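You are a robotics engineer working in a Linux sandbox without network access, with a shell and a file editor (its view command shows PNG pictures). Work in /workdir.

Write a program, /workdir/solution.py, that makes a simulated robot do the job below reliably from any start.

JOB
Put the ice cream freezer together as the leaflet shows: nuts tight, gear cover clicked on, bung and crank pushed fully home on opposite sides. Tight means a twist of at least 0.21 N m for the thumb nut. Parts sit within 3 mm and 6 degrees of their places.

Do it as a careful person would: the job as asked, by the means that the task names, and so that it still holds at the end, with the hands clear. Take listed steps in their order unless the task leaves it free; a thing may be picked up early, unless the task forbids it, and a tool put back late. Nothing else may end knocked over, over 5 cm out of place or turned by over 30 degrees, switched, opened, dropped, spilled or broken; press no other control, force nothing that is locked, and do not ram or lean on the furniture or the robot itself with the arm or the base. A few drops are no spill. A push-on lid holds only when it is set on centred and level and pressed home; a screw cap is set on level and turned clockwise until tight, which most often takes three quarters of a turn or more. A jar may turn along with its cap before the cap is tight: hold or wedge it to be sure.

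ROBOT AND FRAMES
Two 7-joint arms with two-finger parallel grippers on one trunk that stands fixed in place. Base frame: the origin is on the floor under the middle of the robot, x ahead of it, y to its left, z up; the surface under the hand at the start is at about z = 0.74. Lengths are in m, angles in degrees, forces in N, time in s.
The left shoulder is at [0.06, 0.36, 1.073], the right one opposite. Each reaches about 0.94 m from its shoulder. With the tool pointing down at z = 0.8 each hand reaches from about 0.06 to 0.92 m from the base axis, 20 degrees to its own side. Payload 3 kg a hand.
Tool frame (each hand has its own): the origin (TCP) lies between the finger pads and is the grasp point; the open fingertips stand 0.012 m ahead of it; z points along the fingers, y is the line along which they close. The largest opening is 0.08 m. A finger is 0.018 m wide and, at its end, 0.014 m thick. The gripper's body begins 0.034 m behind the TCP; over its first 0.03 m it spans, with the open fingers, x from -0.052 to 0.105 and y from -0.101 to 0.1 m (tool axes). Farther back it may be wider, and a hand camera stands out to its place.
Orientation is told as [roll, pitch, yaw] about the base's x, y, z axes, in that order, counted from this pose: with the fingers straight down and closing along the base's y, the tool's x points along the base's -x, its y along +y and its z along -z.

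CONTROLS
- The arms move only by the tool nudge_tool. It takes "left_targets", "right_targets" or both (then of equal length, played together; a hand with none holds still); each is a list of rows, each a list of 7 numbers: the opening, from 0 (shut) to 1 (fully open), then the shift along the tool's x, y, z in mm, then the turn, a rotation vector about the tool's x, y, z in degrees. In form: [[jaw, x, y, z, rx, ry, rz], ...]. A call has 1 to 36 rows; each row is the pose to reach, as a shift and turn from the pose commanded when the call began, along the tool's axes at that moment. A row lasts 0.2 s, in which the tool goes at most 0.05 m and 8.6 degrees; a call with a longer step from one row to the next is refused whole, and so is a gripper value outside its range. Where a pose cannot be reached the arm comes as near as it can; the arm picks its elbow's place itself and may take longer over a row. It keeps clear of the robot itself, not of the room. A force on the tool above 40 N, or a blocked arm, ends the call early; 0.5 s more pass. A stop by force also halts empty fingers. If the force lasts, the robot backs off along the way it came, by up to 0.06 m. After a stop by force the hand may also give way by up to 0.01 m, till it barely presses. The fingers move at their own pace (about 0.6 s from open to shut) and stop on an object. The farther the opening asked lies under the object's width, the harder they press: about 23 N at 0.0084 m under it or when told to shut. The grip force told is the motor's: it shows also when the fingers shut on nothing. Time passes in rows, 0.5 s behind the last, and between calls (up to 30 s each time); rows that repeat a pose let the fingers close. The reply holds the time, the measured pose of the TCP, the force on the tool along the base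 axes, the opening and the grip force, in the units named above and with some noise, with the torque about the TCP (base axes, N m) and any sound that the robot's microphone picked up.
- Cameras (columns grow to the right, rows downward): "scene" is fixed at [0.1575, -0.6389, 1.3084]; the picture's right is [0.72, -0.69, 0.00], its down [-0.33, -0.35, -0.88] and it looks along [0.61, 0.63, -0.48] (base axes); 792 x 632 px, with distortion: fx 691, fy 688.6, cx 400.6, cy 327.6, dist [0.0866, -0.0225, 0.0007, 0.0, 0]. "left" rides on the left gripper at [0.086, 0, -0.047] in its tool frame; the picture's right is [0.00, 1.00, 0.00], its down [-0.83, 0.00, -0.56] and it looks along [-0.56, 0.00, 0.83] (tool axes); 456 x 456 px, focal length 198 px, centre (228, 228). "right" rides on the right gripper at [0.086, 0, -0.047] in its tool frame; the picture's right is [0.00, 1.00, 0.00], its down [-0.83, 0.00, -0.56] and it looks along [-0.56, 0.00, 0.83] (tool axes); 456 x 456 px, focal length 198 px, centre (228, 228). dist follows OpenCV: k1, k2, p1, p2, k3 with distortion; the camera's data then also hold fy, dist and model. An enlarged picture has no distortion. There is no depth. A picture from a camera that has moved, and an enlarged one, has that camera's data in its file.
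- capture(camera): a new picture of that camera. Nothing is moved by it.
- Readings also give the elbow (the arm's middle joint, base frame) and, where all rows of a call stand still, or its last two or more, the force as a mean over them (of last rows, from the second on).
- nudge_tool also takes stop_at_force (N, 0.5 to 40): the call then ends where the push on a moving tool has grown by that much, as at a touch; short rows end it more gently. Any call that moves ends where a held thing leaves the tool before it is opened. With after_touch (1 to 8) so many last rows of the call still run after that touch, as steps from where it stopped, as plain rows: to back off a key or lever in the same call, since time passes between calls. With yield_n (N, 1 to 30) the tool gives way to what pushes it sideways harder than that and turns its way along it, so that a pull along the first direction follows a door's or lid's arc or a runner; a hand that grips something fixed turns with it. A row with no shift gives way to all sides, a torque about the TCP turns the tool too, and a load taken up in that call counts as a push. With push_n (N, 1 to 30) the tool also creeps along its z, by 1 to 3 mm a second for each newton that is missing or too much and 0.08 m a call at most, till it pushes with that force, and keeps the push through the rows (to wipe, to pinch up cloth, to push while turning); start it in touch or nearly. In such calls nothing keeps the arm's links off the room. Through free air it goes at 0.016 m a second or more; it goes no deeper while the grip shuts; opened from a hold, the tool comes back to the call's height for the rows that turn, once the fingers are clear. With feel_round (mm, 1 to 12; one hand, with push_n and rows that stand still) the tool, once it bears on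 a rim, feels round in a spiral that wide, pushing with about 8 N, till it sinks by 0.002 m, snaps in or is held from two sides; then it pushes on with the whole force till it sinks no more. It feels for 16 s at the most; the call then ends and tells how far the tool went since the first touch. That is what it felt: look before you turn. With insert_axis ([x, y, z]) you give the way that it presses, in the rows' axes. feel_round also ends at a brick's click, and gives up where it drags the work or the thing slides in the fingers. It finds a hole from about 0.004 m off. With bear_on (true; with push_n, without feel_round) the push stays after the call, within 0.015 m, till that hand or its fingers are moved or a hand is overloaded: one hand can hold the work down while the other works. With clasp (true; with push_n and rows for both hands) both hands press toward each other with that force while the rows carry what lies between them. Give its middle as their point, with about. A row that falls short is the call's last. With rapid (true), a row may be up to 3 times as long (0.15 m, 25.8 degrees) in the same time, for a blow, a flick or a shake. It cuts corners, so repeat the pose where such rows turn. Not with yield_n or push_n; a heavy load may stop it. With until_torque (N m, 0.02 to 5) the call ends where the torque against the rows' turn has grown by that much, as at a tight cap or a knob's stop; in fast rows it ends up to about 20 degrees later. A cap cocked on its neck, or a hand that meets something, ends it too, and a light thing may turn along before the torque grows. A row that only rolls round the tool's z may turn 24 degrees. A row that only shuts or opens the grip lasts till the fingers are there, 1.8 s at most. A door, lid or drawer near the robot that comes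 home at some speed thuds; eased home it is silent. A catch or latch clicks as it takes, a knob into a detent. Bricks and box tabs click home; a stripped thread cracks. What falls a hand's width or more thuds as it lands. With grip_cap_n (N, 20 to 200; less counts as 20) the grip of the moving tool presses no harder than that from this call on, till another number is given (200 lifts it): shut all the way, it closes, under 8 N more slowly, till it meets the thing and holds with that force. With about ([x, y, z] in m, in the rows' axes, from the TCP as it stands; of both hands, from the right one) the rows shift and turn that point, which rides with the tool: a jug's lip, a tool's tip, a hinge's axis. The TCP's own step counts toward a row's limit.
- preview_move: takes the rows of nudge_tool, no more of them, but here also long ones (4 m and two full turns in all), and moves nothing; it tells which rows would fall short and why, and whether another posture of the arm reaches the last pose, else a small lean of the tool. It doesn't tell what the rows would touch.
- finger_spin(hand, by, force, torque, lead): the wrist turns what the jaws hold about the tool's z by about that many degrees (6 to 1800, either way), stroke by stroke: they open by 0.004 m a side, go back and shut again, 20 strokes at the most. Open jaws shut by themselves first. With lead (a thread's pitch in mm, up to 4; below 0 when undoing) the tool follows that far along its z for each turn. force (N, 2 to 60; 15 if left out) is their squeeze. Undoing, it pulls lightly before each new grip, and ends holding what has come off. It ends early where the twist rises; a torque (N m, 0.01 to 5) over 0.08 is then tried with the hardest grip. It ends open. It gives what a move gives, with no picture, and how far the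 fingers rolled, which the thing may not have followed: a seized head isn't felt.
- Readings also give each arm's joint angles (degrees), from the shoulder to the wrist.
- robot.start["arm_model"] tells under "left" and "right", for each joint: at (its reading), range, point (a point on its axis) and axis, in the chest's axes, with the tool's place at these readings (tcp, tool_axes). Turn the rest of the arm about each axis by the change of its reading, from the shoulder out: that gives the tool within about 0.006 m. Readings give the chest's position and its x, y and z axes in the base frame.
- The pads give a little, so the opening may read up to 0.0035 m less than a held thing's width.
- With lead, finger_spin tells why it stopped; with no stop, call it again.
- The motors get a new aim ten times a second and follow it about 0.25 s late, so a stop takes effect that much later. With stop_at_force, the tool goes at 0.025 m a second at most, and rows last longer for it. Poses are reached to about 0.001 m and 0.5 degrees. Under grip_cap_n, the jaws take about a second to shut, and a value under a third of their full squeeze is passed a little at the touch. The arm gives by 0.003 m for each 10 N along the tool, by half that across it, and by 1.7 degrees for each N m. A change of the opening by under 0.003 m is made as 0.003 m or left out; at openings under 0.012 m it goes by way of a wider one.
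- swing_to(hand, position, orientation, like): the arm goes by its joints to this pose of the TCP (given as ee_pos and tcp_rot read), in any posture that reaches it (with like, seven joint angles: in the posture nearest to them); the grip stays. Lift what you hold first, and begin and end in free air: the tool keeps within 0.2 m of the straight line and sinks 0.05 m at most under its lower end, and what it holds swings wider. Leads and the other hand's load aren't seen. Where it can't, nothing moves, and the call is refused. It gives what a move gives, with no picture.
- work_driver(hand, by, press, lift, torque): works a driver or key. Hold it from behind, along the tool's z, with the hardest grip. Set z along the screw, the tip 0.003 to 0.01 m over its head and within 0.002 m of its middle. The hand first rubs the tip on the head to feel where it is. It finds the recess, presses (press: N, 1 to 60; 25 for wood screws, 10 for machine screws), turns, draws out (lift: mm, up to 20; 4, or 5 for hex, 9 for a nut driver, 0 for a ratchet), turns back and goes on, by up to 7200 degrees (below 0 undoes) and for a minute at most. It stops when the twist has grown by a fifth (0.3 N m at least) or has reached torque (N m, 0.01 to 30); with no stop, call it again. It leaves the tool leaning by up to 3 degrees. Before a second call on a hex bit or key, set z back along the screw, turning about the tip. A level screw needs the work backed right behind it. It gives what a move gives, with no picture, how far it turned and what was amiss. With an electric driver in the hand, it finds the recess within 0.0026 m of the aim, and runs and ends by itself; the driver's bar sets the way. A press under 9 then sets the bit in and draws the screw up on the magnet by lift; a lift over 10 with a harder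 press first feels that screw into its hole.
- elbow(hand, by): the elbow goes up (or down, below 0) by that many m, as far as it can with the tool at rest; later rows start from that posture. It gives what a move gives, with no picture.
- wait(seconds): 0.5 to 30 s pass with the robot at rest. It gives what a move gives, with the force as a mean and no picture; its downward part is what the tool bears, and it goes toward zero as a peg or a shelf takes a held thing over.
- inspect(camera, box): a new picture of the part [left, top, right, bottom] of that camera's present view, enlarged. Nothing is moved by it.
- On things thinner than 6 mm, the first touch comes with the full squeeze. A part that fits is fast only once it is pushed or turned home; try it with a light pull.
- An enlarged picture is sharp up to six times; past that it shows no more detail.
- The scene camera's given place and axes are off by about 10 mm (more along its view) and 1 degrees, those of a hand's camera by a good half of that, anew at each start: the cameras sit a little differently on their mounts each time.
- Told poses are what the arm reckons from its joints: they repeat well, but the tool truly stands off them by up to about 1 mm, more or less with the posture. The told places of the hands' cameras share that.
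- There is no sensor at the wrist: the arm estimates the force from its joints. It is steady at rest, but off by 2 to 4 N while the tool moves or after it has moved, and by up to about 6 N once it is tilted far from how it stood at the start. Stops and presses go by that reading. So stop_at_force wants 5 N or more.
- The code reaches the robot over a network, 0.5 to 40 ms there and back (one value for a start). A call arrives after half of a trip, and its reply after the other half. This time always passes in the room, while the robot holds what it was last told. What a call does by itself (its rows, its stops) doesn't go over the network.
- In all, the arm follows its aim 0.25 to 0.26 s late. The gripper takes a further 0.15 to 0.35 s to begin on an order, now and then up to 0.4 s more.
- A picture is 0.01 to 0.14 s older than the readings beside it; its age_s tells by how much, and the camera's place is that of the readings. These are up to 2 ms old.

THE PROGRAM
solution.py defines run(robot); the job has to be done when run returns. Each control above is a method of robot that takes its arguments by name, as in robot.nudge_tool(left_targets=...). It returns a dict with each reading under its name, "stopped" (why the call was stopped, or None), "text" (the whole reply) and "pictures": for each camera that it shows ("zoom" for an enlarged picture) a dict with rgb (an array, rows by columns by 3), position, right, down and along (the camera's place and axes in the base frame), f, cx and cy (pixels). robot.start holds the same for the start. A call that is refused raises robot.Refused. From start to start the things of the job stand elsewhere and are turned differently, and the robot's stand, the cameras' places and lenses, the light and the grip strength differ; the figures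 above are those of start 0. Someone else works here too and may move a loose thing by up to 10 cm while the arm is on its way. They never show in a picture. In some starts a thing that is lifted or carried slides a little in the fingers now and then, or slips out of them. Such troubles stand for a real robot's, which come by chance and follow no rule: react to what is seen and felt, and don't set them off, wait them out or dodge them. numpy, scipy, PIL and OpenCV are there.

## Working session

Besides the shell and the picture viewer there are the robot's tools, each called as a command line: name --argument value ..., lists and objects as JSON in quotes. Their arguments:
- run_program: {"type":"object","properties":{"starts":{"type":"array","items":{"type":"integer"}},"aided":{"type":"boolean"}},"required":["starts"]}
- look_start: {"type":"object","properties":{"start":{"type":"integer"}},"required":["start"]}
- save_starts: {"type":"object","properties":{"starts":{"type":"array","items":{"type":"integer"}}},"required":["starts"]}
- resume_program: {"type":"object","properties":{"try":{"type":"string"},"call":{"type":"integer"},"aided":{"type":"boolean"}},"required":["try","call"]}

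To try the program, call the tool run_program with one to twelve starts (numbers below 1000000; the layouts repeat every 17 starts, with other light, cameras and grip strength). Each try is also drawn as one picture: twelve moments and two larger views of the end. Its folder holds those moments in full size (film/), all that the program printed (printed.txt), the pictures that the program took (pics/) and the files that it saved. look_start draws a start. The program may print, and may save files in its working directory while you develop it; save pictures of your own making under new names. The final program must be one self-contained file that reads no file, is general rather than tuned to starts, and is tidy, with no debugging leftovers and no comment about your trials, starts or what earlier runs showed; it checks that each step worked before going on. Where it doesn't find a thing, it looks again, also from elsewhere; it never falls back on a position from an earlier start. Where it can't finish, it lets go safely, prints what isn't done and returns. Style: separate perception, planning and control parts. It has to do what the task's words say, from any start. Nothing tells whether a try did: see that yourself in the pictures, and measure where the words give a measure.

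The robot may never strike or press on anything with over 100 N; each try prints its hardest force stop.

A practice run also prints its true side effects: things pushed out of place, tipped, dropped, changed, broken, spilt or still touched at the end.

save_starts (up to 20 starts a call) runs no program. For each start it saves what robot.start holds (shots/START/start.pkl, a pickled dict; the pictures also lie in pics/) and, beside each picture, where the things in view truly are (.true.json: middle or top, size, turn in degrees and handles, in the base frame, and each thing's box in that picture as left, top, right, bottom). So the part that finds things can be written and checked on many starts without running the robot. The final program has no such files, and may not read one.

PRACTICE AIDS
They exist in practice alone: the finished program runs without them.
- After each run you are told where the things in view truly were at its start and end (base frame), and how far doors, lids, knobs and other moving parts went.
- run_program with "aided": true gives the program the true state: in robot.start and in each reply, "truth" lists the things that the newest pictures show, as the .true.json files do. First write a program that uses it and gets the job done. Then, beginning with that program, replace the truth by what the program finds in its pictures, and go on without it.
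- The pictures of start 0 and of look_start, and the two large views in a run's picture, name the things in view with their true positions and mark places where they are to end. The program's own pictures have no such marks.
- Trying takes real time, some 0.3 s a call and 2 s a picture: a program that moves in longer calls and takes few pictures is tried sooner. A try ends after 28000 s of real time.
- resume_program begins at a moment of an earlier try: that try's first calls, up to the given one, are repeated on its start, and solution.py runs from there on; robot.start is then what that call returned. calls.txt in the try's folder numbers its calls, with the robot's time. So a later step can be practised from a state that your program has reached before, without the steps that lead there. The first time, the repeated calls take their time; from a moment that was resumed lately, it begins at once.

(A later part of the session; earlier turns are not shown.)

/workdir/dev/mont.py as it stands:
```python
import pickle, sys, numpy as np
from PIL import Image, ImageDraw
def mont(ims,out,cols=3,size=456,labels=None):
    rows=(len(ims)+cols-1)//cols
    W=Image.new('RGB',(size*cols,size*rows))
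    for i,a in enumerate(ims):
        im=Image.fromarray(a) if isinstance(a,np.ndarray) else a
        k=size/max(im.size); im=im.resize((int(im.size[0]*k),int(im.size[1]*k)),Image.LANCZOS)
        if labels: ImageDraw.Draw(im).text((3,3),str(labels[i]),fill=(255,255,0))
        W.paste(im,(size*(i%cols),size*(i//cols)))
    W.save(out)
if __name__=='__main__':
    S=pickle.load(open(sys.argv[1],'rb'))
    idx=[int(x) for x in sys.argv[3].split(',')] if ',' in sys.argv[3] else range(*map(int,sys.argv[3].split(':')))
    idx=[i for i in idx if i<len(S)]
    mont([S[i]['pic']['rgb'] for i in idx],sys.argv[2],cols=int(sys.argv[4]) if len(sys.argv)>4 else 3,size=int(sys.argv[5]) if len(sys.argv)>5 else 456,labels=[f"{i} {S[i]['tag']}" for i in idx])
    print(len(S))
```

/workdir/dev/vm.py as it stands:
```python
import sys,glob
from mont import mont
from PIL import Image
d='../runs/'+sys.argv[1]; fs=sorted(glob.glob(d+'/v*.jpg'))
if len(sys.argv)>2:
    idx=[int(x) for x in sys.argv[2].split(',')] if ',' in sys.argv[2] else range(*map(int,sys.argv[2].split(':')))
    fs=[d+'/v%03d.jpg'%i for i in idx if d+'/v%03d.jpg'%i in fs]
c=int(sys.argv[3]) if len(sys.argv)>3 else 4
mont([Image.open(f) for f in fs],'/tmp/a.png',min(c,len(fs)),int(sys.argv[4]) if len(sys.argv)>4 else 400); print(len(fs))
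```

```bash
cd /workdir/dev; cat p6_job.py
```

```text
# ----------------------------------------------------------------------------
# Skills: looking, travelling, picking up and setting down
# ----------------------------------------------------------------------------

LOOKOUTS = {
    "left": [tool_pose((0.60, 0.42, 1.12)), tool_pose((0.66, 0.30, 1.12), -70), tool_pose((0.66, 0.12, 1.12), 45, 10)],
    "right": [tool_pose((0.62, -0.32, 1.12)), tool_pose((0.66, -0.17, 1.12), 70), tool_pose((0.62, -0.02, 1.12), -45, 10)],
}
TABLE_MIDDLE = np.array([(0.62, -0.1, 0.8), (0.62, 0.26, 0.8), (0.9, -0.1, 0.9), (0.9, 0.26, 0.9)])


class Worker:
    """The robot's skills with the parts on the table."""

    def __init__(self, robot):
        self.rig, self.scene = Rig(robot), Scene()
        self.hands, self.bracing = self.rig.hands, None
        self.last_seen, self.picked_from, self.shunned = {}, {}, []

    @property
    def tub(self):
        return self.scene["tub"]

    def other(self, hand):
        return self.hands[other_side(hand.side)]

    def load_of(self, hand):
        return next((thing for thing in self.scene.known() if thing.carrier is hand), None)

    def surroundings(self, but=(), hand=None):
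        """The parts, but these and what they carry; with a hand, the other hand too. A lost tub counts where it last stood."""
        solids = [(thing.shape, thing.pose) for thing in self.scene.known(but) if thing.carrier not in but]
        if not self.tub.known and self.tub in self.last_seen:
            solids += [(piece.shape, self.last_seen[self.tub] @ local) for piece, local in self.scene.pieces(self.tub).items()]
        if hand:
            solids.append((hand_shape(round(self.other(hand).gap, 3)), self.other(hand).pose))
        return Surroundings(solids, self.shunned)

    # Travelling

    def travel(self, hand, goal):
        hand.raise_elbow()
        load = self.load_of(hand)
        around = self.surroundings([load] if load else [], hand)
        poses = Router(hand.side, hand.pose, goal, max(hand.gap, hand.opening), load, around).plan()
        if poses is None:
            self.shunned.append(goal)
            raise Trouble(f"no clear way for the {hand.side} hand")
        brisk, gentle = split_at_descent(hand.pose, poses)
        hand.follow(brisk)
        if hand.follow(gentle, stop_at_force=15):
            raise Trouble(f"the {hand.side} hand was stopped on its way")

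    def carry(self, hand, goal):
        """Travels with a load. A hand that is to lie flat turns over farther back, well away from the table's edge."""
        farther_back = goal @ shift(z=-0.12)
        if lean(goal @ DOWN) > 65 and Posture.of(hand.side, farther_back).possible():
            self.travel(hand, farther_back)
        self.travel(hand, goal)

    def park(self, hand):
        if hand is not self.bracing and apart(hand.pose, PARKED[hand.side])[0] > 0.02:
            self.travel(hand, PARKED[hand.side])

    def reach(self, tools, opening, sides=SIDES):
        """Brings a free hand to the handiest of these tool poses; gives that hand."""
        around, options = self.surroundings(), []
        for hand, tool in itertools.product((self.hands[side] for side in sides), tools):
            distance, angle = apart(hand.pose, tool)
            options.append((tool_cost(hand.side, [tool], opening, around) + 3 * distance + angle / 100, hand, tool))
        cost, hand, tool = min(options, key=lambda option: option[0])
        if not np.isfinite(cost):
            raise NoRoom("no hand has room there")
        self.park(self.other(hand))
        hand.opening = opening
        self.travel(hand, tool)
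        return hand

    # Looking

    def look(self, hand, *subjects):
        """One picture for each subject: the whole view for None, else enlarged round these points."""
        stance, views = self.rig.stance(hand.side), []
        camera = hand.pose @ CAMERA @ twist(self.scene.mounts[hand.side])
        for points in subjects:
            box = None if points is None else box_round(apply(inverse(camera), points))
            if points is None or box is not None:
                views.append(self.scene.view(self.rig.picture(hand.side, box), stance))
        return views

    def survey(self):
        """Finds the parts and calibrates both cameras on them."""
        self.scene = scene = Scene()
        wide, close = [], []
        for side, hand in self.hands.items():
            self.park(self.other(hand))
            for lookout in LOOKOUTS[side]:
                self.travel(hand, lookout)
                views = self.look(hand, None, TABLE_MIDDLE)
                wide.append(views[0])
                close += views[1:]
        if not scene.find_tub(wide):
            raise Trouble("the tub was not found")
        for thing in scene.things.values():
            if not thing.known:
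                self.find(thing, wide)
        if not scene.calibrate([thing for thing in scene.known() if thing.carrier is None], wide + close):
            raise Trouble("the cameras could not be calibrated")

    def find(self, thing, views):
        if thing.name != "dasher":
            return self.scene.find(thing, views, self.last_seen.get(thing))
        block = self.scene["block"]
        if not (block.known and self.scene.confirm(block, views)):
            self.scene.find(block, views)
        return self.scene.find_dasher(views)

    def lose(self, thing):
        """Forgets where a part is; gives the trouble that this means."""
        self.last_seen[thing] = thing.pose
        thing.put(None)
        return Trouble(f"the {thing.name} is not where it should be")

    def vantage(self, point, distances, unlike=()):
        """Brings a free hand to where its camera sees the point, otherwise than from these tool poses; gives that hand."""
        back = inverse(self.tub.pose)
        tools = [aimed_at(point, *way) for way in itertools.product(distances, range(0, 360, 15), (0, -20))]
        tools = [tool for tool in tools if all(apart(tool, other)[1] > 70 for other in unlike)
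                 and not self.tub.shape.hides(apply(back, [point]), (back @ tool @ CAMERA)[:3, 3]).any()]
        return self.reach(tools, 0.06)

    def examine(self, thing, place):
        """Looks closely at a place from two sides; tells whether the part lies there."""
        radius, views = thing.shape.ball()[1], []
        middle = np.r_[place, TABLE + radius / 2]
        for _ in range(2):
            earlier = [view.stance.tools[view.side] for view in views]
            hand = self.vantage(middle, (0.15 + 1.6 * radius, 0.22 + 1.6 * radius), earlier)
            views += self.look(hand, middle + 1.3 * radius * np.vstack([np.eye(3), -np.eye(3)]))
        return self.scene.identify(thing, views, place)

    def search(self, thing):
        """Looks for a part from one lookout after the other, and closely wherever something unknown shows."""
        near, views, examined = self.last_seen.get(thing, pose(TABLE_MIDDLE.mean(0)))[:2, 3], [], []
        for side in SIDES if near[1] > 0 else SIDES[::-1]:
            hand = self.hands[side]
            for lookout in sorted(LOOKOUTS[side], key=lambda tool: np.linalg.norm(tool[:2, 3] - near)):
                self.park(self.other(hand))
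                hand.opening = FULL_GAP
                self.travel(hand, lookout)
                views += self.look(hand, None)
                if len(views) < 2:
                    continue
                if thing.kind in ("tub", "can", "dasher") and self.find(thing, views):
                    return
                for place in self.scene.suspects(thing, views, near) if thing is not self.tub else []:
                    if all(np.linalg.norm(place - other) > 0.03 for other in examined):
                        examined.append(place)
                        with contextlib.suppress(NoRoom):
                            if self.examine(thing, place):
                                return
        raise Trouble(f"the {thing.name} was not found")

    # Picking up and setting down

    def approach(self, hand, thing, grasp):
        """Measures the part from close by and brings the open jaws almost to it."""
        self.park(self.other(hand))
        hand.opening, out = grasp.opening, way_out(thing.pose @ grasp.tool)
        self.travel(hand, moved(thing.pose @ grasp.tool, HOVER * out))
        views = self.look(hand, thing.outline)
        if not (self.scene.track_fitted if thing.carrier is self.tub else self.scene.confirm)(thing, views):
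            raise self.lose(thing)
        if thing.kind == "dasher" and self.scene.swap_wings(views):
            raise Trouble("the dasher's wooden wings point the other way")
        hand.move(moved(thing.pose @ grasp.tool, 0.035 * out))
        return out

    def grip(self, hand, thing, grasp):
        out = self.approach(hand, thing, grasp)
        if thing.carrier is not self.tub:
            self.picked_from[thing] = thing.pose, thing.carrier
        if not self.close_in(hand, thing, grasp, out):
            raise self.lose(thing)

    def close_in(self, hand, thing, grasp, out):
        """Goes the last bit to the part and shuts the jaws; tells whether they hold it, and backs off if not."""
        goal, opening = thing.pose @ grasp.tool, hand.opening
        stopped = hand.move(moved(goal, 0.008 * out), stop_at_force=10) or hand.move(goal, stop_at_force=10)
        if stopped or not hand.take_hold(grasp.width):
            self.let_go(hand, opening, way=out)
            return False
        seen = inverse(hand.pose) @ thing.pose
        thing.put(hand.pose @ shift(y=-apply(seen, grasp.tool[:3, 3])[1]) @ seen, hand)
        return True

    def let_go(self, hand, opening, carrier=None, way=None, distance=0.06):
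        if load := self.load_of(hand):
            load.put(load.pose, carrier)
        way = way_out(hand.pose) if way is None else way
        hand.set_jaws(opening)
        hand.shift_by(way * 0.015, step=0.008)
        hand.shift_by(way * (distance - 0.015))

    def check_load(self, hand, views=None, swing=30):
        thing = self.load_of(hand)
        if not self.scene.track_load(thing, views or self.look(hand, thing.outline), swing):
            raise Trouble(f"the {thing.name} does not sit well in the hand")

    def pick_up(self, thing, choice):
        hand = self.hands[choice.side]
        if choice.giver:
            self.take_over(self.pick_up(thing, choice.giver), thing, choice)
        else:
            self.grip(hand, thing, choice.grasp)
            hand.shift_by(0.01 * Z, step=0.005)
            hand.shift_by(0.02 * Z, step=0.01)
        self.check_load(hand)
        return hand

    def take_over(self, giver, thing, choice):
        """Passes the part from this hand to the other one."""
        taker, grasp = self.other(giver), choice.grasp
        self.travel(giver, choice.giver.goal @ inverse(thing.local))
        taker.opening = min(grasp.width + PASSING_PLAY, FULL_GAP)
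        self.travel(taker, thing.pose @ grasp.tool @ shift(z=-HOVER))
        self.check_load(giver, self.look(taker, thing.outline))
        taker.move(thing.pose @ grasp.tool @ shift(z=-0.035))
        if not self.close_in(taker, thing, grasp, -taker.pose[:3, 2]):
            raise Trouble(f"the {thing.name} could not be passed on")
        self.picked_from[thing] = choice.goal, None
        self.let_go(giver, giver.gap + PASSING_PLAY, way=-giver.pose[:3, 2], distance=0.09)
        self.park(giver)

    def set_down(self, hand, where, carrier=None):
        thing = self.load_of(hand)
        tool = where @ inverse(thing.local)
        self.travel(hand, moved(tool, 0.025 * Z))
        hand.move(moved(tool, max(2 * MM - lowest(tool, hand.gap), -0.5 * MM) * Z), stop_at_force=8)
        self.let_go(hand, hand.gap + 0.02)
        thing.put(where, carrier)
        if not self.scene.confirm(thing, self.look(hand, thing.outline)):
            raise self.lose(thing)

    def slide_tub(self, goal):
        """Slides and turns the tub, held by its rim or by a lug."""
        tub = self.tub

        def cost(side, grasp):
            tools = [where @ grasp.tool for where in [tub.pose] + sweep(tub.pose, goal, 0.04, 20)]
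            if rolls_over(side, tools):
                return np.inf
            return (grasp.cost + 60 * drag_twist(tub.pose, goal, grasp.tool)
                    + tool_cost(side, tools[:1], grasp.opening, own) + tool_cost(side, tools, grasp.opening, around))

        for _ in range(4):
            distance, angle = apart(tub.pose, goal)
            if distance < 0.015 and angle < 7:
                return
            around = self.surroundings([tub])
            own = Surroundings([(lugs_shape() if piece is tub else piece.shape, piece.pose) for piece in self.scene.pieces(tub)])
            options = [(cost(side, grasp), side, grasp) for side in SIDES for grasp in usual_grasps(tub)]
            least, side, grasp = min(options, key=lambda option: option[0])
            if not np.isfinite(least):
                break
            hand = self.hands[side]
            self.grip(hand, tub, grasp)
            hold = inverse(tub.local)
            hand.follow([moved(where @ hold, 2 * MM * Z) for where in sweep(tub.pose, goal, 0.008, 3)] + [goal @ hold])
            self.let_go(hand, grasp.opening, distance=0.1)
            tub.put(tub.lying(*tub.position[:2], tub.yaw))
            if not self.scene.confirm(tub, self.look(hand, None), 0.028, 12):
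                raise self.lose(tub)
        raise Trouble("the tub could not be brought within reach")

    def drag(self, can, choice):
        """Drags a can that lies on its side, with the open fingertips pressing lightly on it."""
        hand = self.hands[choice.side]
        self.approach(hand, can, choice.grasp)
        hand.move(moved(can.pose @ choice.grasp.tool, 6 * MM * Z), stop_at_force=10)
        if not hand.shift_by(-0.016 * Z, step=1.5 * MM, stop_at_force=8):
            raise self.lose(can)
        hold = inverse(can.pose) @ moved(hand.pose, -3 * MM * Z)
        hand.follow([where @ hold for where in sliding(can.shape, can.pose, choice.goal, 0.008, 5)])
        hand.shift_by(0.015 * Z, step=0.004)
        hand.shift_by(0.085 * Z)
        can.put(choice.goal)
        if not self.scene.confirm(can, self.look(hand, None), 0.04, 24):
            raise self.lose(can)

    # Getting out of trouble

    def recover(self):
        """Frees both hands and takes them up: a load goes back to where it was picked up."""
        self.rig.act("wait", seconds=1)
        self.bracing = None
        for hand in self.hands.values():
            load = self.load_of(hand)
            if load and (hand.slipped or load is self.tub):
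                self.lose(load)
            if not self.load_of(hand):
                hand.set_jaws(max(hand.opening, hand.gap + 0.012))
                if hand.pose[2, 3] < ABOVE_ALL - 0.01:
                    self.travel(hand, lifted(hand.side, hand.pose, ABOVE_ALL))
        for hand in self.hands.values():
            if load := self.load_of(hand):
                if not self.tub.known:
                    self.search(self.tub)
                self.park(self.other(hand))
                self.set_down(hand, *self.picked_from[load])

    def persist(self, task, *arguments, tries=8):
        """Does the task; after a trouble it frees the hands and starts the task again."""
        self.shunned = []
        for remaining in reversed(range(tries)):
            try:
                if remaining < tries - 1:
                    self.recover()
                return task(*arguments)
            except Trouble:
                self.shunned += [hand.pose for hand in self.hands.values()]
                if not remaining:
                    raise

    def withdraw(self):
        """Lets go of everything, without dropping it, and takes the hands away."""
        with contextlib.suppress(Trouble):
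            self.persist(self.recover, tries=2)
        for hand in self.hands.values():
            with contextlib.suppress(Trouble):
                if self.load_of(hand):
                    hand.move(moved(hand.pose, (TABLE - hand.pose[2, 3]) * Z), stop_at_force=8)
                    self.let_go(hand, hand.gap + 0.02)
                self.park(hand)
```

```bash
cd /workdir/dev; cat p7_assembly.py
```

```text
# ----------------------------------------------------------------------------
# The job, step by step as the leaflet shows it
# ----------------------------------------------------------------------------

BUNG_STATION = flat(0.695, 0.072, TABLE, -62)
BUILD_STATION = flat(0.672, 0.052, TABLE, -135)
FRAME_SEAT = 178.0
NUT_PITCH, NUT_OPENING, NUT_STROKE = 1.0 * MM, 0.036, 300.0
TIGHT, PUSH, PRESS = 0.28, 15.0, 32.0


@dataclass
class Brace:
    """Poses on the tub in which the open fingers of one hand take up a sideways push."""

    side: str
    tools: list
    opening: float


@dataclass
class Place:
    """Where a part goes, in the tub's frame, and how it gets there.

    It is lined up with its guide at the given distances from its seat, has surely gone in once it
    is nearer than engaged, and is let go no nearer than release.
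    """

    position: tuple
    guide: str
    distances: tuple
    engaged: float
    release: float = -3 * MM
    way: np.ndarray = field(default_factory=lambda: -Z)
    station: np.ndarray = field(default_factory=lambda: BUILD_STATION)
    brace: Brace = None

    @property
    def pose(self):
        return pose(np.array(self.position) * MM)

    @property
    def sides(self):
        return [side for side in SIDES if not self.brace or side != self.brace.side]


AT_WALL = Brace("right", [tool_pose((0.096, 0, 0.155), 0, tilt) for tilt in (10, 0, -8)], 0.06)
AT_HUB = Brace("left", [tool_pose((-0.046, 0, 0.195), 0, tilt) for tilt in (-12, -20)], 0.03)
PLACES = {
    "bung": Place((-SPOUT_END, 0, SPOUT_HEIGHT - 10), "tub", (0.035, 0.023), 0.007,
                  way=X, station=BUNG_STATION, brace=AT_WALL),
    "can": Place((0, 0, 14), "tub", (0.17,), 0.005),
    "dasher": Place((0, 0, 18), "can", (0.16,), 0.004),
    "lid": Place((0, 0, 146), "dasher", (0.076,), 0.008, 0.004),
    "frame": Place((0, 0, FRAME_SEAT), "tub", (0.045, 0.026), 0.004),
    "first nut": Place((0, STUD_SPAN, FRAME_SEAT + FRAME_PLATE), "first stud", (0.034, 0.02), 0.008),
    "second nut": Place((0, -STUD_SPAN, FRAME_SEAT + FRAME_PLATE), "second stud", (0.034, 0.02), 0.008),
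    "gear": Place((0, 0, FRAME_SEAT + FRAME_PLATE), "dasher", (0.064,), 0.005, 0.001),
    "cover": Place((0, 0, FRAME_SEAT + 17), "frame", (0.03,), 0.006),
    "crank": Place((SOCKET_END, 0, FRAME_SEAT + SOCKET_HEIGHT), "frame", (0.056, 0.044), 0.021, 0.016,
                   way=-X, brace=AT_HUB),
}
ORDER = list(PLACES)


def turns_of(thing):
    """The turns about its axis that leave the part as it was."""
    return [turn(Z, angle) for angle in np.arange(0, 360, thing.period or 15)]


class Fitting:
    """Plans how a part gets from the table to its seat."""

    def __init__(self, thing, seat, surroundings):
        place = PLACES[thing.name]
        back = -seat[:3, :3] @ place.way
        self.thing, self.grasps = thing, [grasp for grasp in usual_grasps(thing) if not grasp.makeshift]
        self.planner = GraspPlanner(self.grasps, surroundings, place.sides)
        self.goals = [moved(seat, back * max(place.release + 2 * MM, 0)) @ spin for spin in turns_of(thing)]
        self.approach = back * place.distances[0]

    def choose(self, start):
        return self.planner.choose(start, self.goals, self.approach)

    def from_table(self):
        """The way from where the part lies. The dasher cannot be stood up on the table, so it changes hands on its way."""
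        thing = self.thing
        if not (thing.kind == "dasher" and thing.tumbled):
            return self.choose(thing.pose)
        return plan_handover(thing.pose, grasps_for(thing), self.grasps, self.planner.surroundings,
                             lambda planner: planner.choose(None, self.goals, self.approach))


class Assembly(Worker):
    """Puts the freezer together."""

    def __init__(self, robot):
        super().__init__(robot)
        self.to_do = list(ORDER)

    def build(self):
        self.persist(self.survey, tries=3)
        first, second = self.scene["first nut"], self.scene["second nut"]
        if first.known and second.known and first.position[1] > second.position[1]:
            first.local, second.local = second.local, first.local
        while self.to_do:
            self.rig.clicks = 0
            self.persist(self.fit, self.scene[self.to_do[0]])
            self.to_do.pop(0)

    def fit(self, thing):
        place = PLACES[thing.name]
        self.find_lost()
        if thing.kind == "gear" and not self.engaged(thing):
            self.square_dasher()
        choice = None if self.engaged(thing) else self.plan(thing)
        if place.brace:
            self.brace(place)
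        if choice:
            self.insert(thing, choice)
        self.secure(thing)
        if place.brace:
            self.stop_bracing(place)
        self.verify(thing)

    # Where the parts belong

    def seat_of(self, thing):
        """The part's pose once it is fitted, as its guide stands."""
        place = PLACES[thing.name]
        guide, seat = self.scene[place.guide], self.tub.pose @ place.pose
        if guide.kind == "stud":
            return moved(seat, (guide.position - seat[:3, 3]) * (1, 1, 0))
        if guide is self.tub:
            return seat
        spin = heading(guide.local) if guide.period else 0
        return self.tub.pose @ flat(*guide.local[:2, 3], 0, spin) @ place.pose

    def way_in(self, thing):
        return self.tub.pose[:3, :3] @ PLACES[thing.name].way

    def short(self, thing):
        """How far the part is from its seat, along its way in."""
        return float((self.seat_of(thing)[:3, 3] - thing.position) @ self.way_in(thing))

    def aside(self, thing):
        """How far the part is from its way in."""
        return float(np.linalg.norm(np.cross(self.seat_of(thing)[:3, 3] - thing.position, self.way_in(thing))))

    def engaged(self, thing):
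        return thing.carrier is self.tub and self.short(thing) < PLACES[thing.name].engaged and self.aside(thing) < 3.5 * MM

    # Getting ready

    def find_lost(self):
        for thing in self.scene.things.values():
            if not thing.known and not self.fell_into_place(thing):
                self.search(thing)

    def fell_into_place(self, thing):
        if thing.name != self.to_do[0] or thing not in self.last_seen:
            return False
        seat = self.seat_of(thing)
        if np.linalg.norm(np.cross((self.last_seen[thing] - seat)[:3, 3], self.way_in(thing))) > 0.04:
            return False
        thing.put(seat, self.tub)
        if not self.review(thing):
            thing.put(None)
        return thing.known

    def solids(self, but, station):
        """The parts, but these, as they would stand with the tub at that station."""
        there = station @ inverse(self.tub.pose)
        return [(other.shape, there @ other.pose if self.tub in (other, other.carrier) else other.pose)
                for other in self.scene.known(but)]

    def foresee(self, thing):
        """The part's fitting as it will be in its turn, with the tub at its station."""
        place, before = PLACES[thing.name], [self.scene[name] for name in ORDER[:ORDER.index(thing.name)]]
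        fitted = [(other.shape, place.station @ PLACES[other.name].pose) for other in before]
        return Fitting(thing, place.station @ place.pose, Surroundings(fitted + self.solids([thing, *before], place.station)))

    def tub_track(self, radius, stations):
        """Points on the table that lie within this radius of the tub's way to these stations."""
        stations = [self.tub.pose] + stations
        way = [self.tub.pose] + [where for a, b in zip(stations, stations[1:]) for where in sweep(a, b, 0.02, 180)]
        circle = np.array([turn(Z, angle)[:3, 0] for angle in range(0, 360, 6)])
        return np.vstack([where[:3, 3] + share * radius * circle for where in way for share in (0.3, 0.65, 1)])

    def loose(self):
        """The parts that still lie on the table."""
        return [self.scene[name] for name in self.to_do if self.scene[name].known and self.scene[name].carrier is None]

    def in_tubs_way(self, station):
        track = cKDTree(self.tub_track(0.09, [station])[:, :2])
        return [thing for thing in self.loose() if track.query(thing.outline[:, :2])[0].min() < 0.008]

    def places_for(self, thing, wanted_room=0.05):
        taken = [apply(other.pose, other.shape.skin(6 * MM)[0]) for other in self.scene.known([thing])]
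        taken.append(self.tub_track(0.12, [PLACES[name].station for name in self.to_do[:2]]))
        return free_places(thing, np.vstack(taken), wanted_room)

    def best_place(self, thing, planner, start, other_choice=None):
        """The way to a free place from which the part can be fitted in its turn, and where it hinders none before it."""
        fitting = self.foresee(thing)
        if not planner.grasps or not fitting.choose(None):
            return None
        sooner = [self.foresee(other).choose(other.pose) for other in self.loose()[:self.loose().index(thing)]]
        options = []
        for place in self.places_for(thing)[::3]:
            goals = [thing.lying(*place, thing.yaw + angle) for angle in range(0, 360, 30)]
            for group in ([goal] for goal in goals) if thing.period else [goals]:
                if other_choice and other_choice.blocked_by(thing.shape, group[0]):
                    continue
                if (later := fitting.choose(group[0])) and (now := planner.choose(start, group)):
                    hindered = sum(choice.blocked_by(thing.shape, now.goal) for choice in sooner if choice)
                    options.append((later.cost + now.cost + 3 * hindered + 8 * detour(thing, place), now))
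            if len(options) > (24 if thing.period else 8):
                break
        return min(options, key=lambda option: option[0])[1] if options else None

    def way_aside(self, thing, around, other_choice=None):
        """The way to a better place and into the part's usual rest, through both hands if need be; None if there is none."""
        if thing.kind == "dasher":
            return None
        grasps = grasps_for(thing)
        planner = GraspPlanner([grasp for grasp in grasps if lowest(thing.lying(0, 0, 0) @ grasp.tool, grasp.opening) > 0], around)
        choice = planner.access(thing.pose) and self.best_place(thing, planner, thing.pose, other_choice)
        if choice or not thing.tumbled:
            return choice
        return plan_handover(thing.pose, grasps, usual_grasps(thing), around,
                             lambda taker: self.best_place(thing, taker, None, other_choice))

    def set_aside(self, thing, other_choice=None):
        """Moves a part to a better place; tells whether that was possible."""
        if choice := self.way_aside(thing, self.surroundings([thing]), other_choice):
            self.set_down(self.pick_up(thing, choice), choice.goal)
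        return bool(choice)

    def lay_open(self, thing, choose):
        """Moves a tumbled part, lying as it does, to an open place where a choice can be made; tells whether it was moved."""
        start, around = thing.pose, self.surroundings([thing])
        planner = GraspPlanner(grasps_for(thing) if thing.tumbled else [], around)
        ways = (planner.choose(start, [thing.lying(*place, yaw, moved(start, -TABLE * Z))])
                for place in self.places_for(thing, 0.15)[::8] for yaw in range(0, 360, 60))
        for choice in itertools.islice(filter(None, ways), 12):
            thing.put(choice.goal)
            serves = choose(around)
            thing.put(start)
            if serves:
                self.set_down(self.pick_up(thing, choice), choice.goal)
                return True
        return False

    def make_room(self, thing, choose):
        """Moves the neighbours without which a choice can be made; tells whether any was moved."""
        neighbours = sorted(set(self.loose()) - {thing}, key=lambda other: np.linalg.norm(other.spot - thing.spot))
        for group in [[other] for other in neighbours] + [neighbours]:
            if choice := choose(self.surroundings([thing, *group])):
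                if any(self.set_aside(other, choice) for other in group if choice.blocked_by(other.shape, other.pose)):
                    return True
        return False

    def shove_tub(self, thing):
        """Slides the tub away from a part that lies too near it; tells whether that was possible."""
        away = (self.tub.position - thing.spot) * (1, 1, 0)
        for distance, angle in itertools.product((0.05, 0.09, 0.13), (0, 35, -35, 70, -70)):
            goal = moved(self.tub.pose, distance * apply(turn(Z, angle), unit(away)))
            if 0.63 < goal[0, 3] < 0.8 and set(self.in_tubs_way(goal)) <= {thing}:
                planner = GraspPlanner(grasps_for(thing), Surroundings(self.solids([thing], goal)))
                if planner.access(thing.pose):
                    self.slide_tub(goal)
                    return True
        return False

    def bring_tub(self, station):
        """Clears the tub's way and its station, and slides it there."""
        for name in self.to_do[:2]:
            for thing in self.in_tubs_way(PLACES[name].station):
                self.set_aside(thing)
        for thing in self.loose():
            if not self.foresee(thing).choose(thing.pose):
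                self.set_aside(thing)
        self.slide_tub(station)

    def plan(self, thing):
        """The hand and the grasp for fitting the part, after moving what has to be moved."""
        def fitting(around):
            return Fitting(thing, self.seat_of(thing), around)

        def access(around):
            return GraspPlanner(grasps_for(thing), around).access(thing.pose)

        def any_way(around):
            return fitting(around).from_table() or self.way_aside(thing, around)

        def move_it():
            return self.set_aside(thing) or self.lay_open(thing, any_way)

        station = PLACES[thing.name].station
        for _ in range(5):
            distance, angle = apart(self.tub.pose, station)
            if distance > 0.03 or angle > 15:
                self.bring_tub(station)
            around = self.surroundings([thing])
            if choice := fitting(around).from_table():
                return choice
            if not fitting(around).choose(None):
                helped = self.make_room(thing, lambda others: fitting(others).choose(None))
            elif not access(around):
                helped = self.make_room(thing, access) or (self.shove_tub(thing) and move_it())
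            else:
                helped = move_it() or self.make_room(thing, any_way)
            if not helped:
                self.bring_tub(station)
        self.lose(thing)
        raise Trouble(f"no grasp serves for the {thing.name}")

    # Putting in

    def see_tub(self, views, reach=24 * MM):
        if not self.scene.track_tub(views, reach):
            raise self.lose(self.tub)

    def brace(self, place):
        """Sets open fingers against the far side, so that the tub cannot slide away under a push."""
        brace, tub = place.brace, self.tub
        tools = [tub.pose @ moved(tool @ turn(Z, flip), 6 * MM * place.way) for tool in brace.tools for flip in (180, 0)]
        around = self.surroundings()
        hold = inverse(tub.pose) @ min(tools, key=lambda tool: tool_cost(brace.side, [tool], brace.opening, around))
        hand = self.reach([moved(tub.pose @ hold, 0.05 * Z)], brace.opening, [brace.side])
        self.see_tub(self.look(hand, tub.outline))
        if hand.move(tub.pose @ hold, stop_at_force=10):
            raise Trouble("the bracing hand met something")
        hand.move(tub.pose @ moved(hold, -9 * MM * place.way), step=0.002, stop_at_force=6)
        self.see_tub(self.look(hand, tub.outline), 8 * MM)
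        self.bracing = hand

    def stop_bracing(self, place):
        hand, self.bracing = self.bracing, None
        hand.shift_by(8 * MM * self.tub.pose[:3, :3] @ place.way)
        hand.shift_by(0.07 * Z)

    def sight(self, hand, thing):
        """Measures the tub, the part's guide and the part in the hand in the same pictures."""
        guide, way = self.scene[PLACES[thing.name].guide], self.way_in(thing)
        ahead = thing.outline + way * min(self.short(thing), 0.04)
        views = self.look(hand, self.tub.outline, np.vstack([thing.outline, ahead]))
        self.check_load(hand, views)
        if self.bracing:
            self.scene.track_tub(views, 0)
        else:
            self.see_tub(views, 8 * MM)
        if guide is not self.tub:
            self.scene.track_fitted(guide, views)

    def aim(self, thing, spin, distance):
        """The tool pose that holds the part this far short of its seat."""
        return moved(self.seat_of(thing) @ spin, -distance * self.way_in(thing)) @ inverse(thing.local)

    def line_up(self, hand, thing, spin):
        """Comes nearer in stages, at each measuring anew till the part has stayed put in the fingers."""
        for distance in PLACES[thing.name].distances:
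            hand.move(self.aim(thing, spin, distance), step=0.006, stop_at_force=10)
            for _ in range(3):
                before = thing.local
                self.sight(hand, thing)
                slid, swung = apart(before, thing.local)
                if hand.move(self.aim(thing, spin, distance), step=0.006, angle=2, stop_at_force=10):
                    raise Trouble(f"the {thing.name} met something on its way")
                if slid < 3 * MM and swung < 3:
                    break
            else:
                raise Trouble(f"the {thing.name} keeps sliding in the fingers")

    def push_in(self, hand, thing, spin):
        """Pushes the part toward its seat, stirring it where it catches; tells whether it went in."""
        place = PLACES[thing.name]
        if self.short(thing) > 0.05:
            hand.move(self.aim(thing, spin, 0.028), step=0.008, stop_at_force=10)
        for radius in (0, 1.3 * MM, 2.4 * MM):
            if radius:
                hand.stir(self.way_in(thing), radius)
            hand.move(self.aim(thing, spin, place.release), step=1.5 * MM, stop_at_force=PUSH)
            if self.short(thing) < place.engaged:
                return True
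        return False

    def back_out(self, hand, thing):
        hand.shift_by(min(self.short(thing) - PLACES[thing.name].distances[0], 0) * self.way_in(thing), step=0.006)

    def insert(self, thing, choice):
        spin = pose(axes=(inverse(self.seat_of(thing)) @ choice.goal)[:3, :3])
        hand = self.pick_up(thing, choice)
        self.carry(hand, self.aim(thing, spin, PLACES[thing.name].distances[0]))
        for _ in range(3):
            self.line_up(hand, thing, spin)
            if self.push_in(hand, thing, spin):
                away = -self.way_in(thing) if thing.kind == "bung" else None
                self.let_go(hand, choice.grasp.width + 0.014, self.tub, away, 0.04)
                return
            self.back_out(hand, thing)
        raise Trouble(f"the {thing.name} does not go in")

    # Making fast

    def secure(self, thing):
        if thing.kind == "nut":
            self.tighten(thing)
        elif thing.kind == "lid":
            self.press_home(thing, (0, 0, 28), [0], 0.016)
        elif thing.kind == "cover":
            self.press_home(thing, (0, 0, 41.5), [0, -15], 0.0)
            if not self.rig.clicks:
                raise Trouble("the cover did not click")
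        elif thing.kind == "bung":
            self.press_home(thing, (-18, 0, 10), [38], 0.0)
        elif thing.kind == "crank":
            self.press_home(thing, (26, 0, 0), [8], 0.0)

    def press_home(self, thing, point, pitches, gap):
        """Pushes the part along its way in with the fingertips, at this point of it (mm)."""
        place, way, point = PLACES[thing.name], self.way_in(thing), apply(thing.pose, np.array(point) * MM)
        yaws = [heading(pose(axes=np.c_[-way, Y, Z]))] if place.brace else range(0, 360, 15)
        tools = [tool_pose(point - 0.024 * way, yaw, pitch) @ turn(Z, flip) for yaw in yaws for pitch in pitches for flip in (0, 180)]
        hand = self.reach(tools, gap + 0.014, place.sides)
        hand.set_jaws(gap)
        pressed = hand.press(point, way, PRESS)
        hand.set_jaws(0.04)
        thing.put(pose(self.seat_of(thing)[:3, 3], thing.pose[:3, :3]), self.tub)
        if not pressed:
            raise Trouble(f"the {thing.name} could not be pressed home")

    def see_nut(self, hand, nut):
        if not self.scene.track_fitted(nut, self.look(hand, nut.outline), -Z):
            raise self.lose(nut)
        return nut.position

    def tighten(self, nut):
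        """Turns the nut down its stud, stroke by stroke, till the fingers feel it hold."""
        hand = self.reach([tool_pose(nut.position + 0.04 * Z, yaw) for yaw in range(0, 360, 15)], NUT_OPENING)
        hand.roll(30 - hand.wound, NUT_OPENING)
        seen = self.see_nut(hand, nut)
        hand.roll(-180, NUT_OPENING)
        middle = (seen + self.see_nut(hand, nut)) / 2
        if hand.move(pose(middle + 0.016 * Z, upright(hand.pose)[:3, :3]), step=0.004, stop_at_force=10):
            raise Trouble(f"the hand met the {nut.name}")
        for _ in range(12):
            hand.roll(-NUT_STROKE / 2 - hand.wound, NUT_OPENING)
            hand.roll(15, NUT_OPENING)
            hand.set_jaws(0.0)
            if (gap := hand.gap) < 0.02:
                raise self.lose(nut)
            stopped = hand.roll(NUT_STROKE - 15, 0.0, lead=NUT_PITCH, until_torque=TIGHT)
            if (stopped or abs(hand.gap - gap) > 0.4 * MM) and self.holds_fast(hand):
                nut.put(moved(nut.pose, -self.short(nut) * Z), self.tub)
                self.let_go(hand, 0.04)
                return
        raise Trouble(f"the {nut.name} does not get tight")

    @staticmethod
    def holds_fast(hand):
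        """Turns on slowly; tells whether the nut stands still, so that its corners force the jaws apart."""
        if hand.wound > NUT_STROKE / 2 - 65:
            hand.roll(-90, NUT_OPENING)
        gaps = []
        for _ in range(10):
            hand.roll(7, 0.0, step=3.5)
            gaps.append(hand.gap)
            if gaps[-1] > min(gaps) + 0.9 * MM:
                return True
        return False

    def square_dasher(self):
        """Shuts the jaws on the dasher's square, which turns it back in line with the tub."""
        dasher = self.scene["dasher"]
        dasher.put(self.tub.pose @ flat(*dasher.local[:3, 3], 90 * round(heading(dasher.local) / 90)), self.tub)
        hand = self.reach([tool_pose(apply(dasher.pose, 0.21 * Z), heading(dasher.pose) + angle) for angle in range(0, 360, 90)], 0.022)
        if hand.shift_by(-0.022 * Z, step=0.004, stop_at_force=10) or not hand.take_hold(7 * MM):
            raise Trouble("the dasher could not be turned in line")
        self.let_go(hand, 0.022)

    # Checking

    def review(self, thing):
        """Looks at a part on the tub with an empty hand; tells whether it shows there."""
        top = np.r_[thing.position[:2], thing.outline[:, 2].max()]
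        hand = self.vantage(top, (0.17, 0.23))
        views = self.look(hand, self.tub.outline, thing.outline[thing.outline[:, 2] > top[2] - 0.05])
        self.see_tub(views)
        return self.scene.track_fitted(thing, views, self.way_in(thing))

    def verify(self, thing):
        if not self.review(thing):
            raise self.lose(thing)
        if self.short(thing) > 2.5 * MM or not self.engaged(thing):
            raise Trouble(f"the {thing.name} is not home")
        thing.landmark = thing.kind == "frame"


def run(robot):
    job = Assembly(robot)
    try:
        job.build()
    except Trouble as trouble:
        print(f"Stopped: {trouble}. Not done: {', '.join(job.to_do)}.")
    else:
        print("The freezer is put together.")
    finally:
        job.withdraw()
```

```bash
cd /workdir/dev; python3 vm.py 051_start97 7:10 3 600; ls ../runs/051_start97 ../runs/051_start97/pics | head -60
```

```text
3
../runs/051_start97:
calls.txt
ck_lift.pkl
film
film.png
log.txt
pics
printed.txt
solution.py
v001.jpg
v002.jpg
v003.jpg
v004.jpg
v005.jpg
v006.jpg
v007.jpg
v008.jpg
v009.jpg
views_id_180.pkl
views_su_173.pkl

../runs/051_start97/pics:
200_left.json
200_left.png
203_left.json
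203_left.png
206_zoom.json
206_zoom.png
211_zoom.json
211_zoom.png
215_zoom.json
215_zoom.png
222_left.json
222_left.png
223_left.json
223_left.png
227_zoom.json
227_zoom.png
234_left.json
234_left.png
235_left.json
235_left.png
239_zoom.json
239_zoom.png
```

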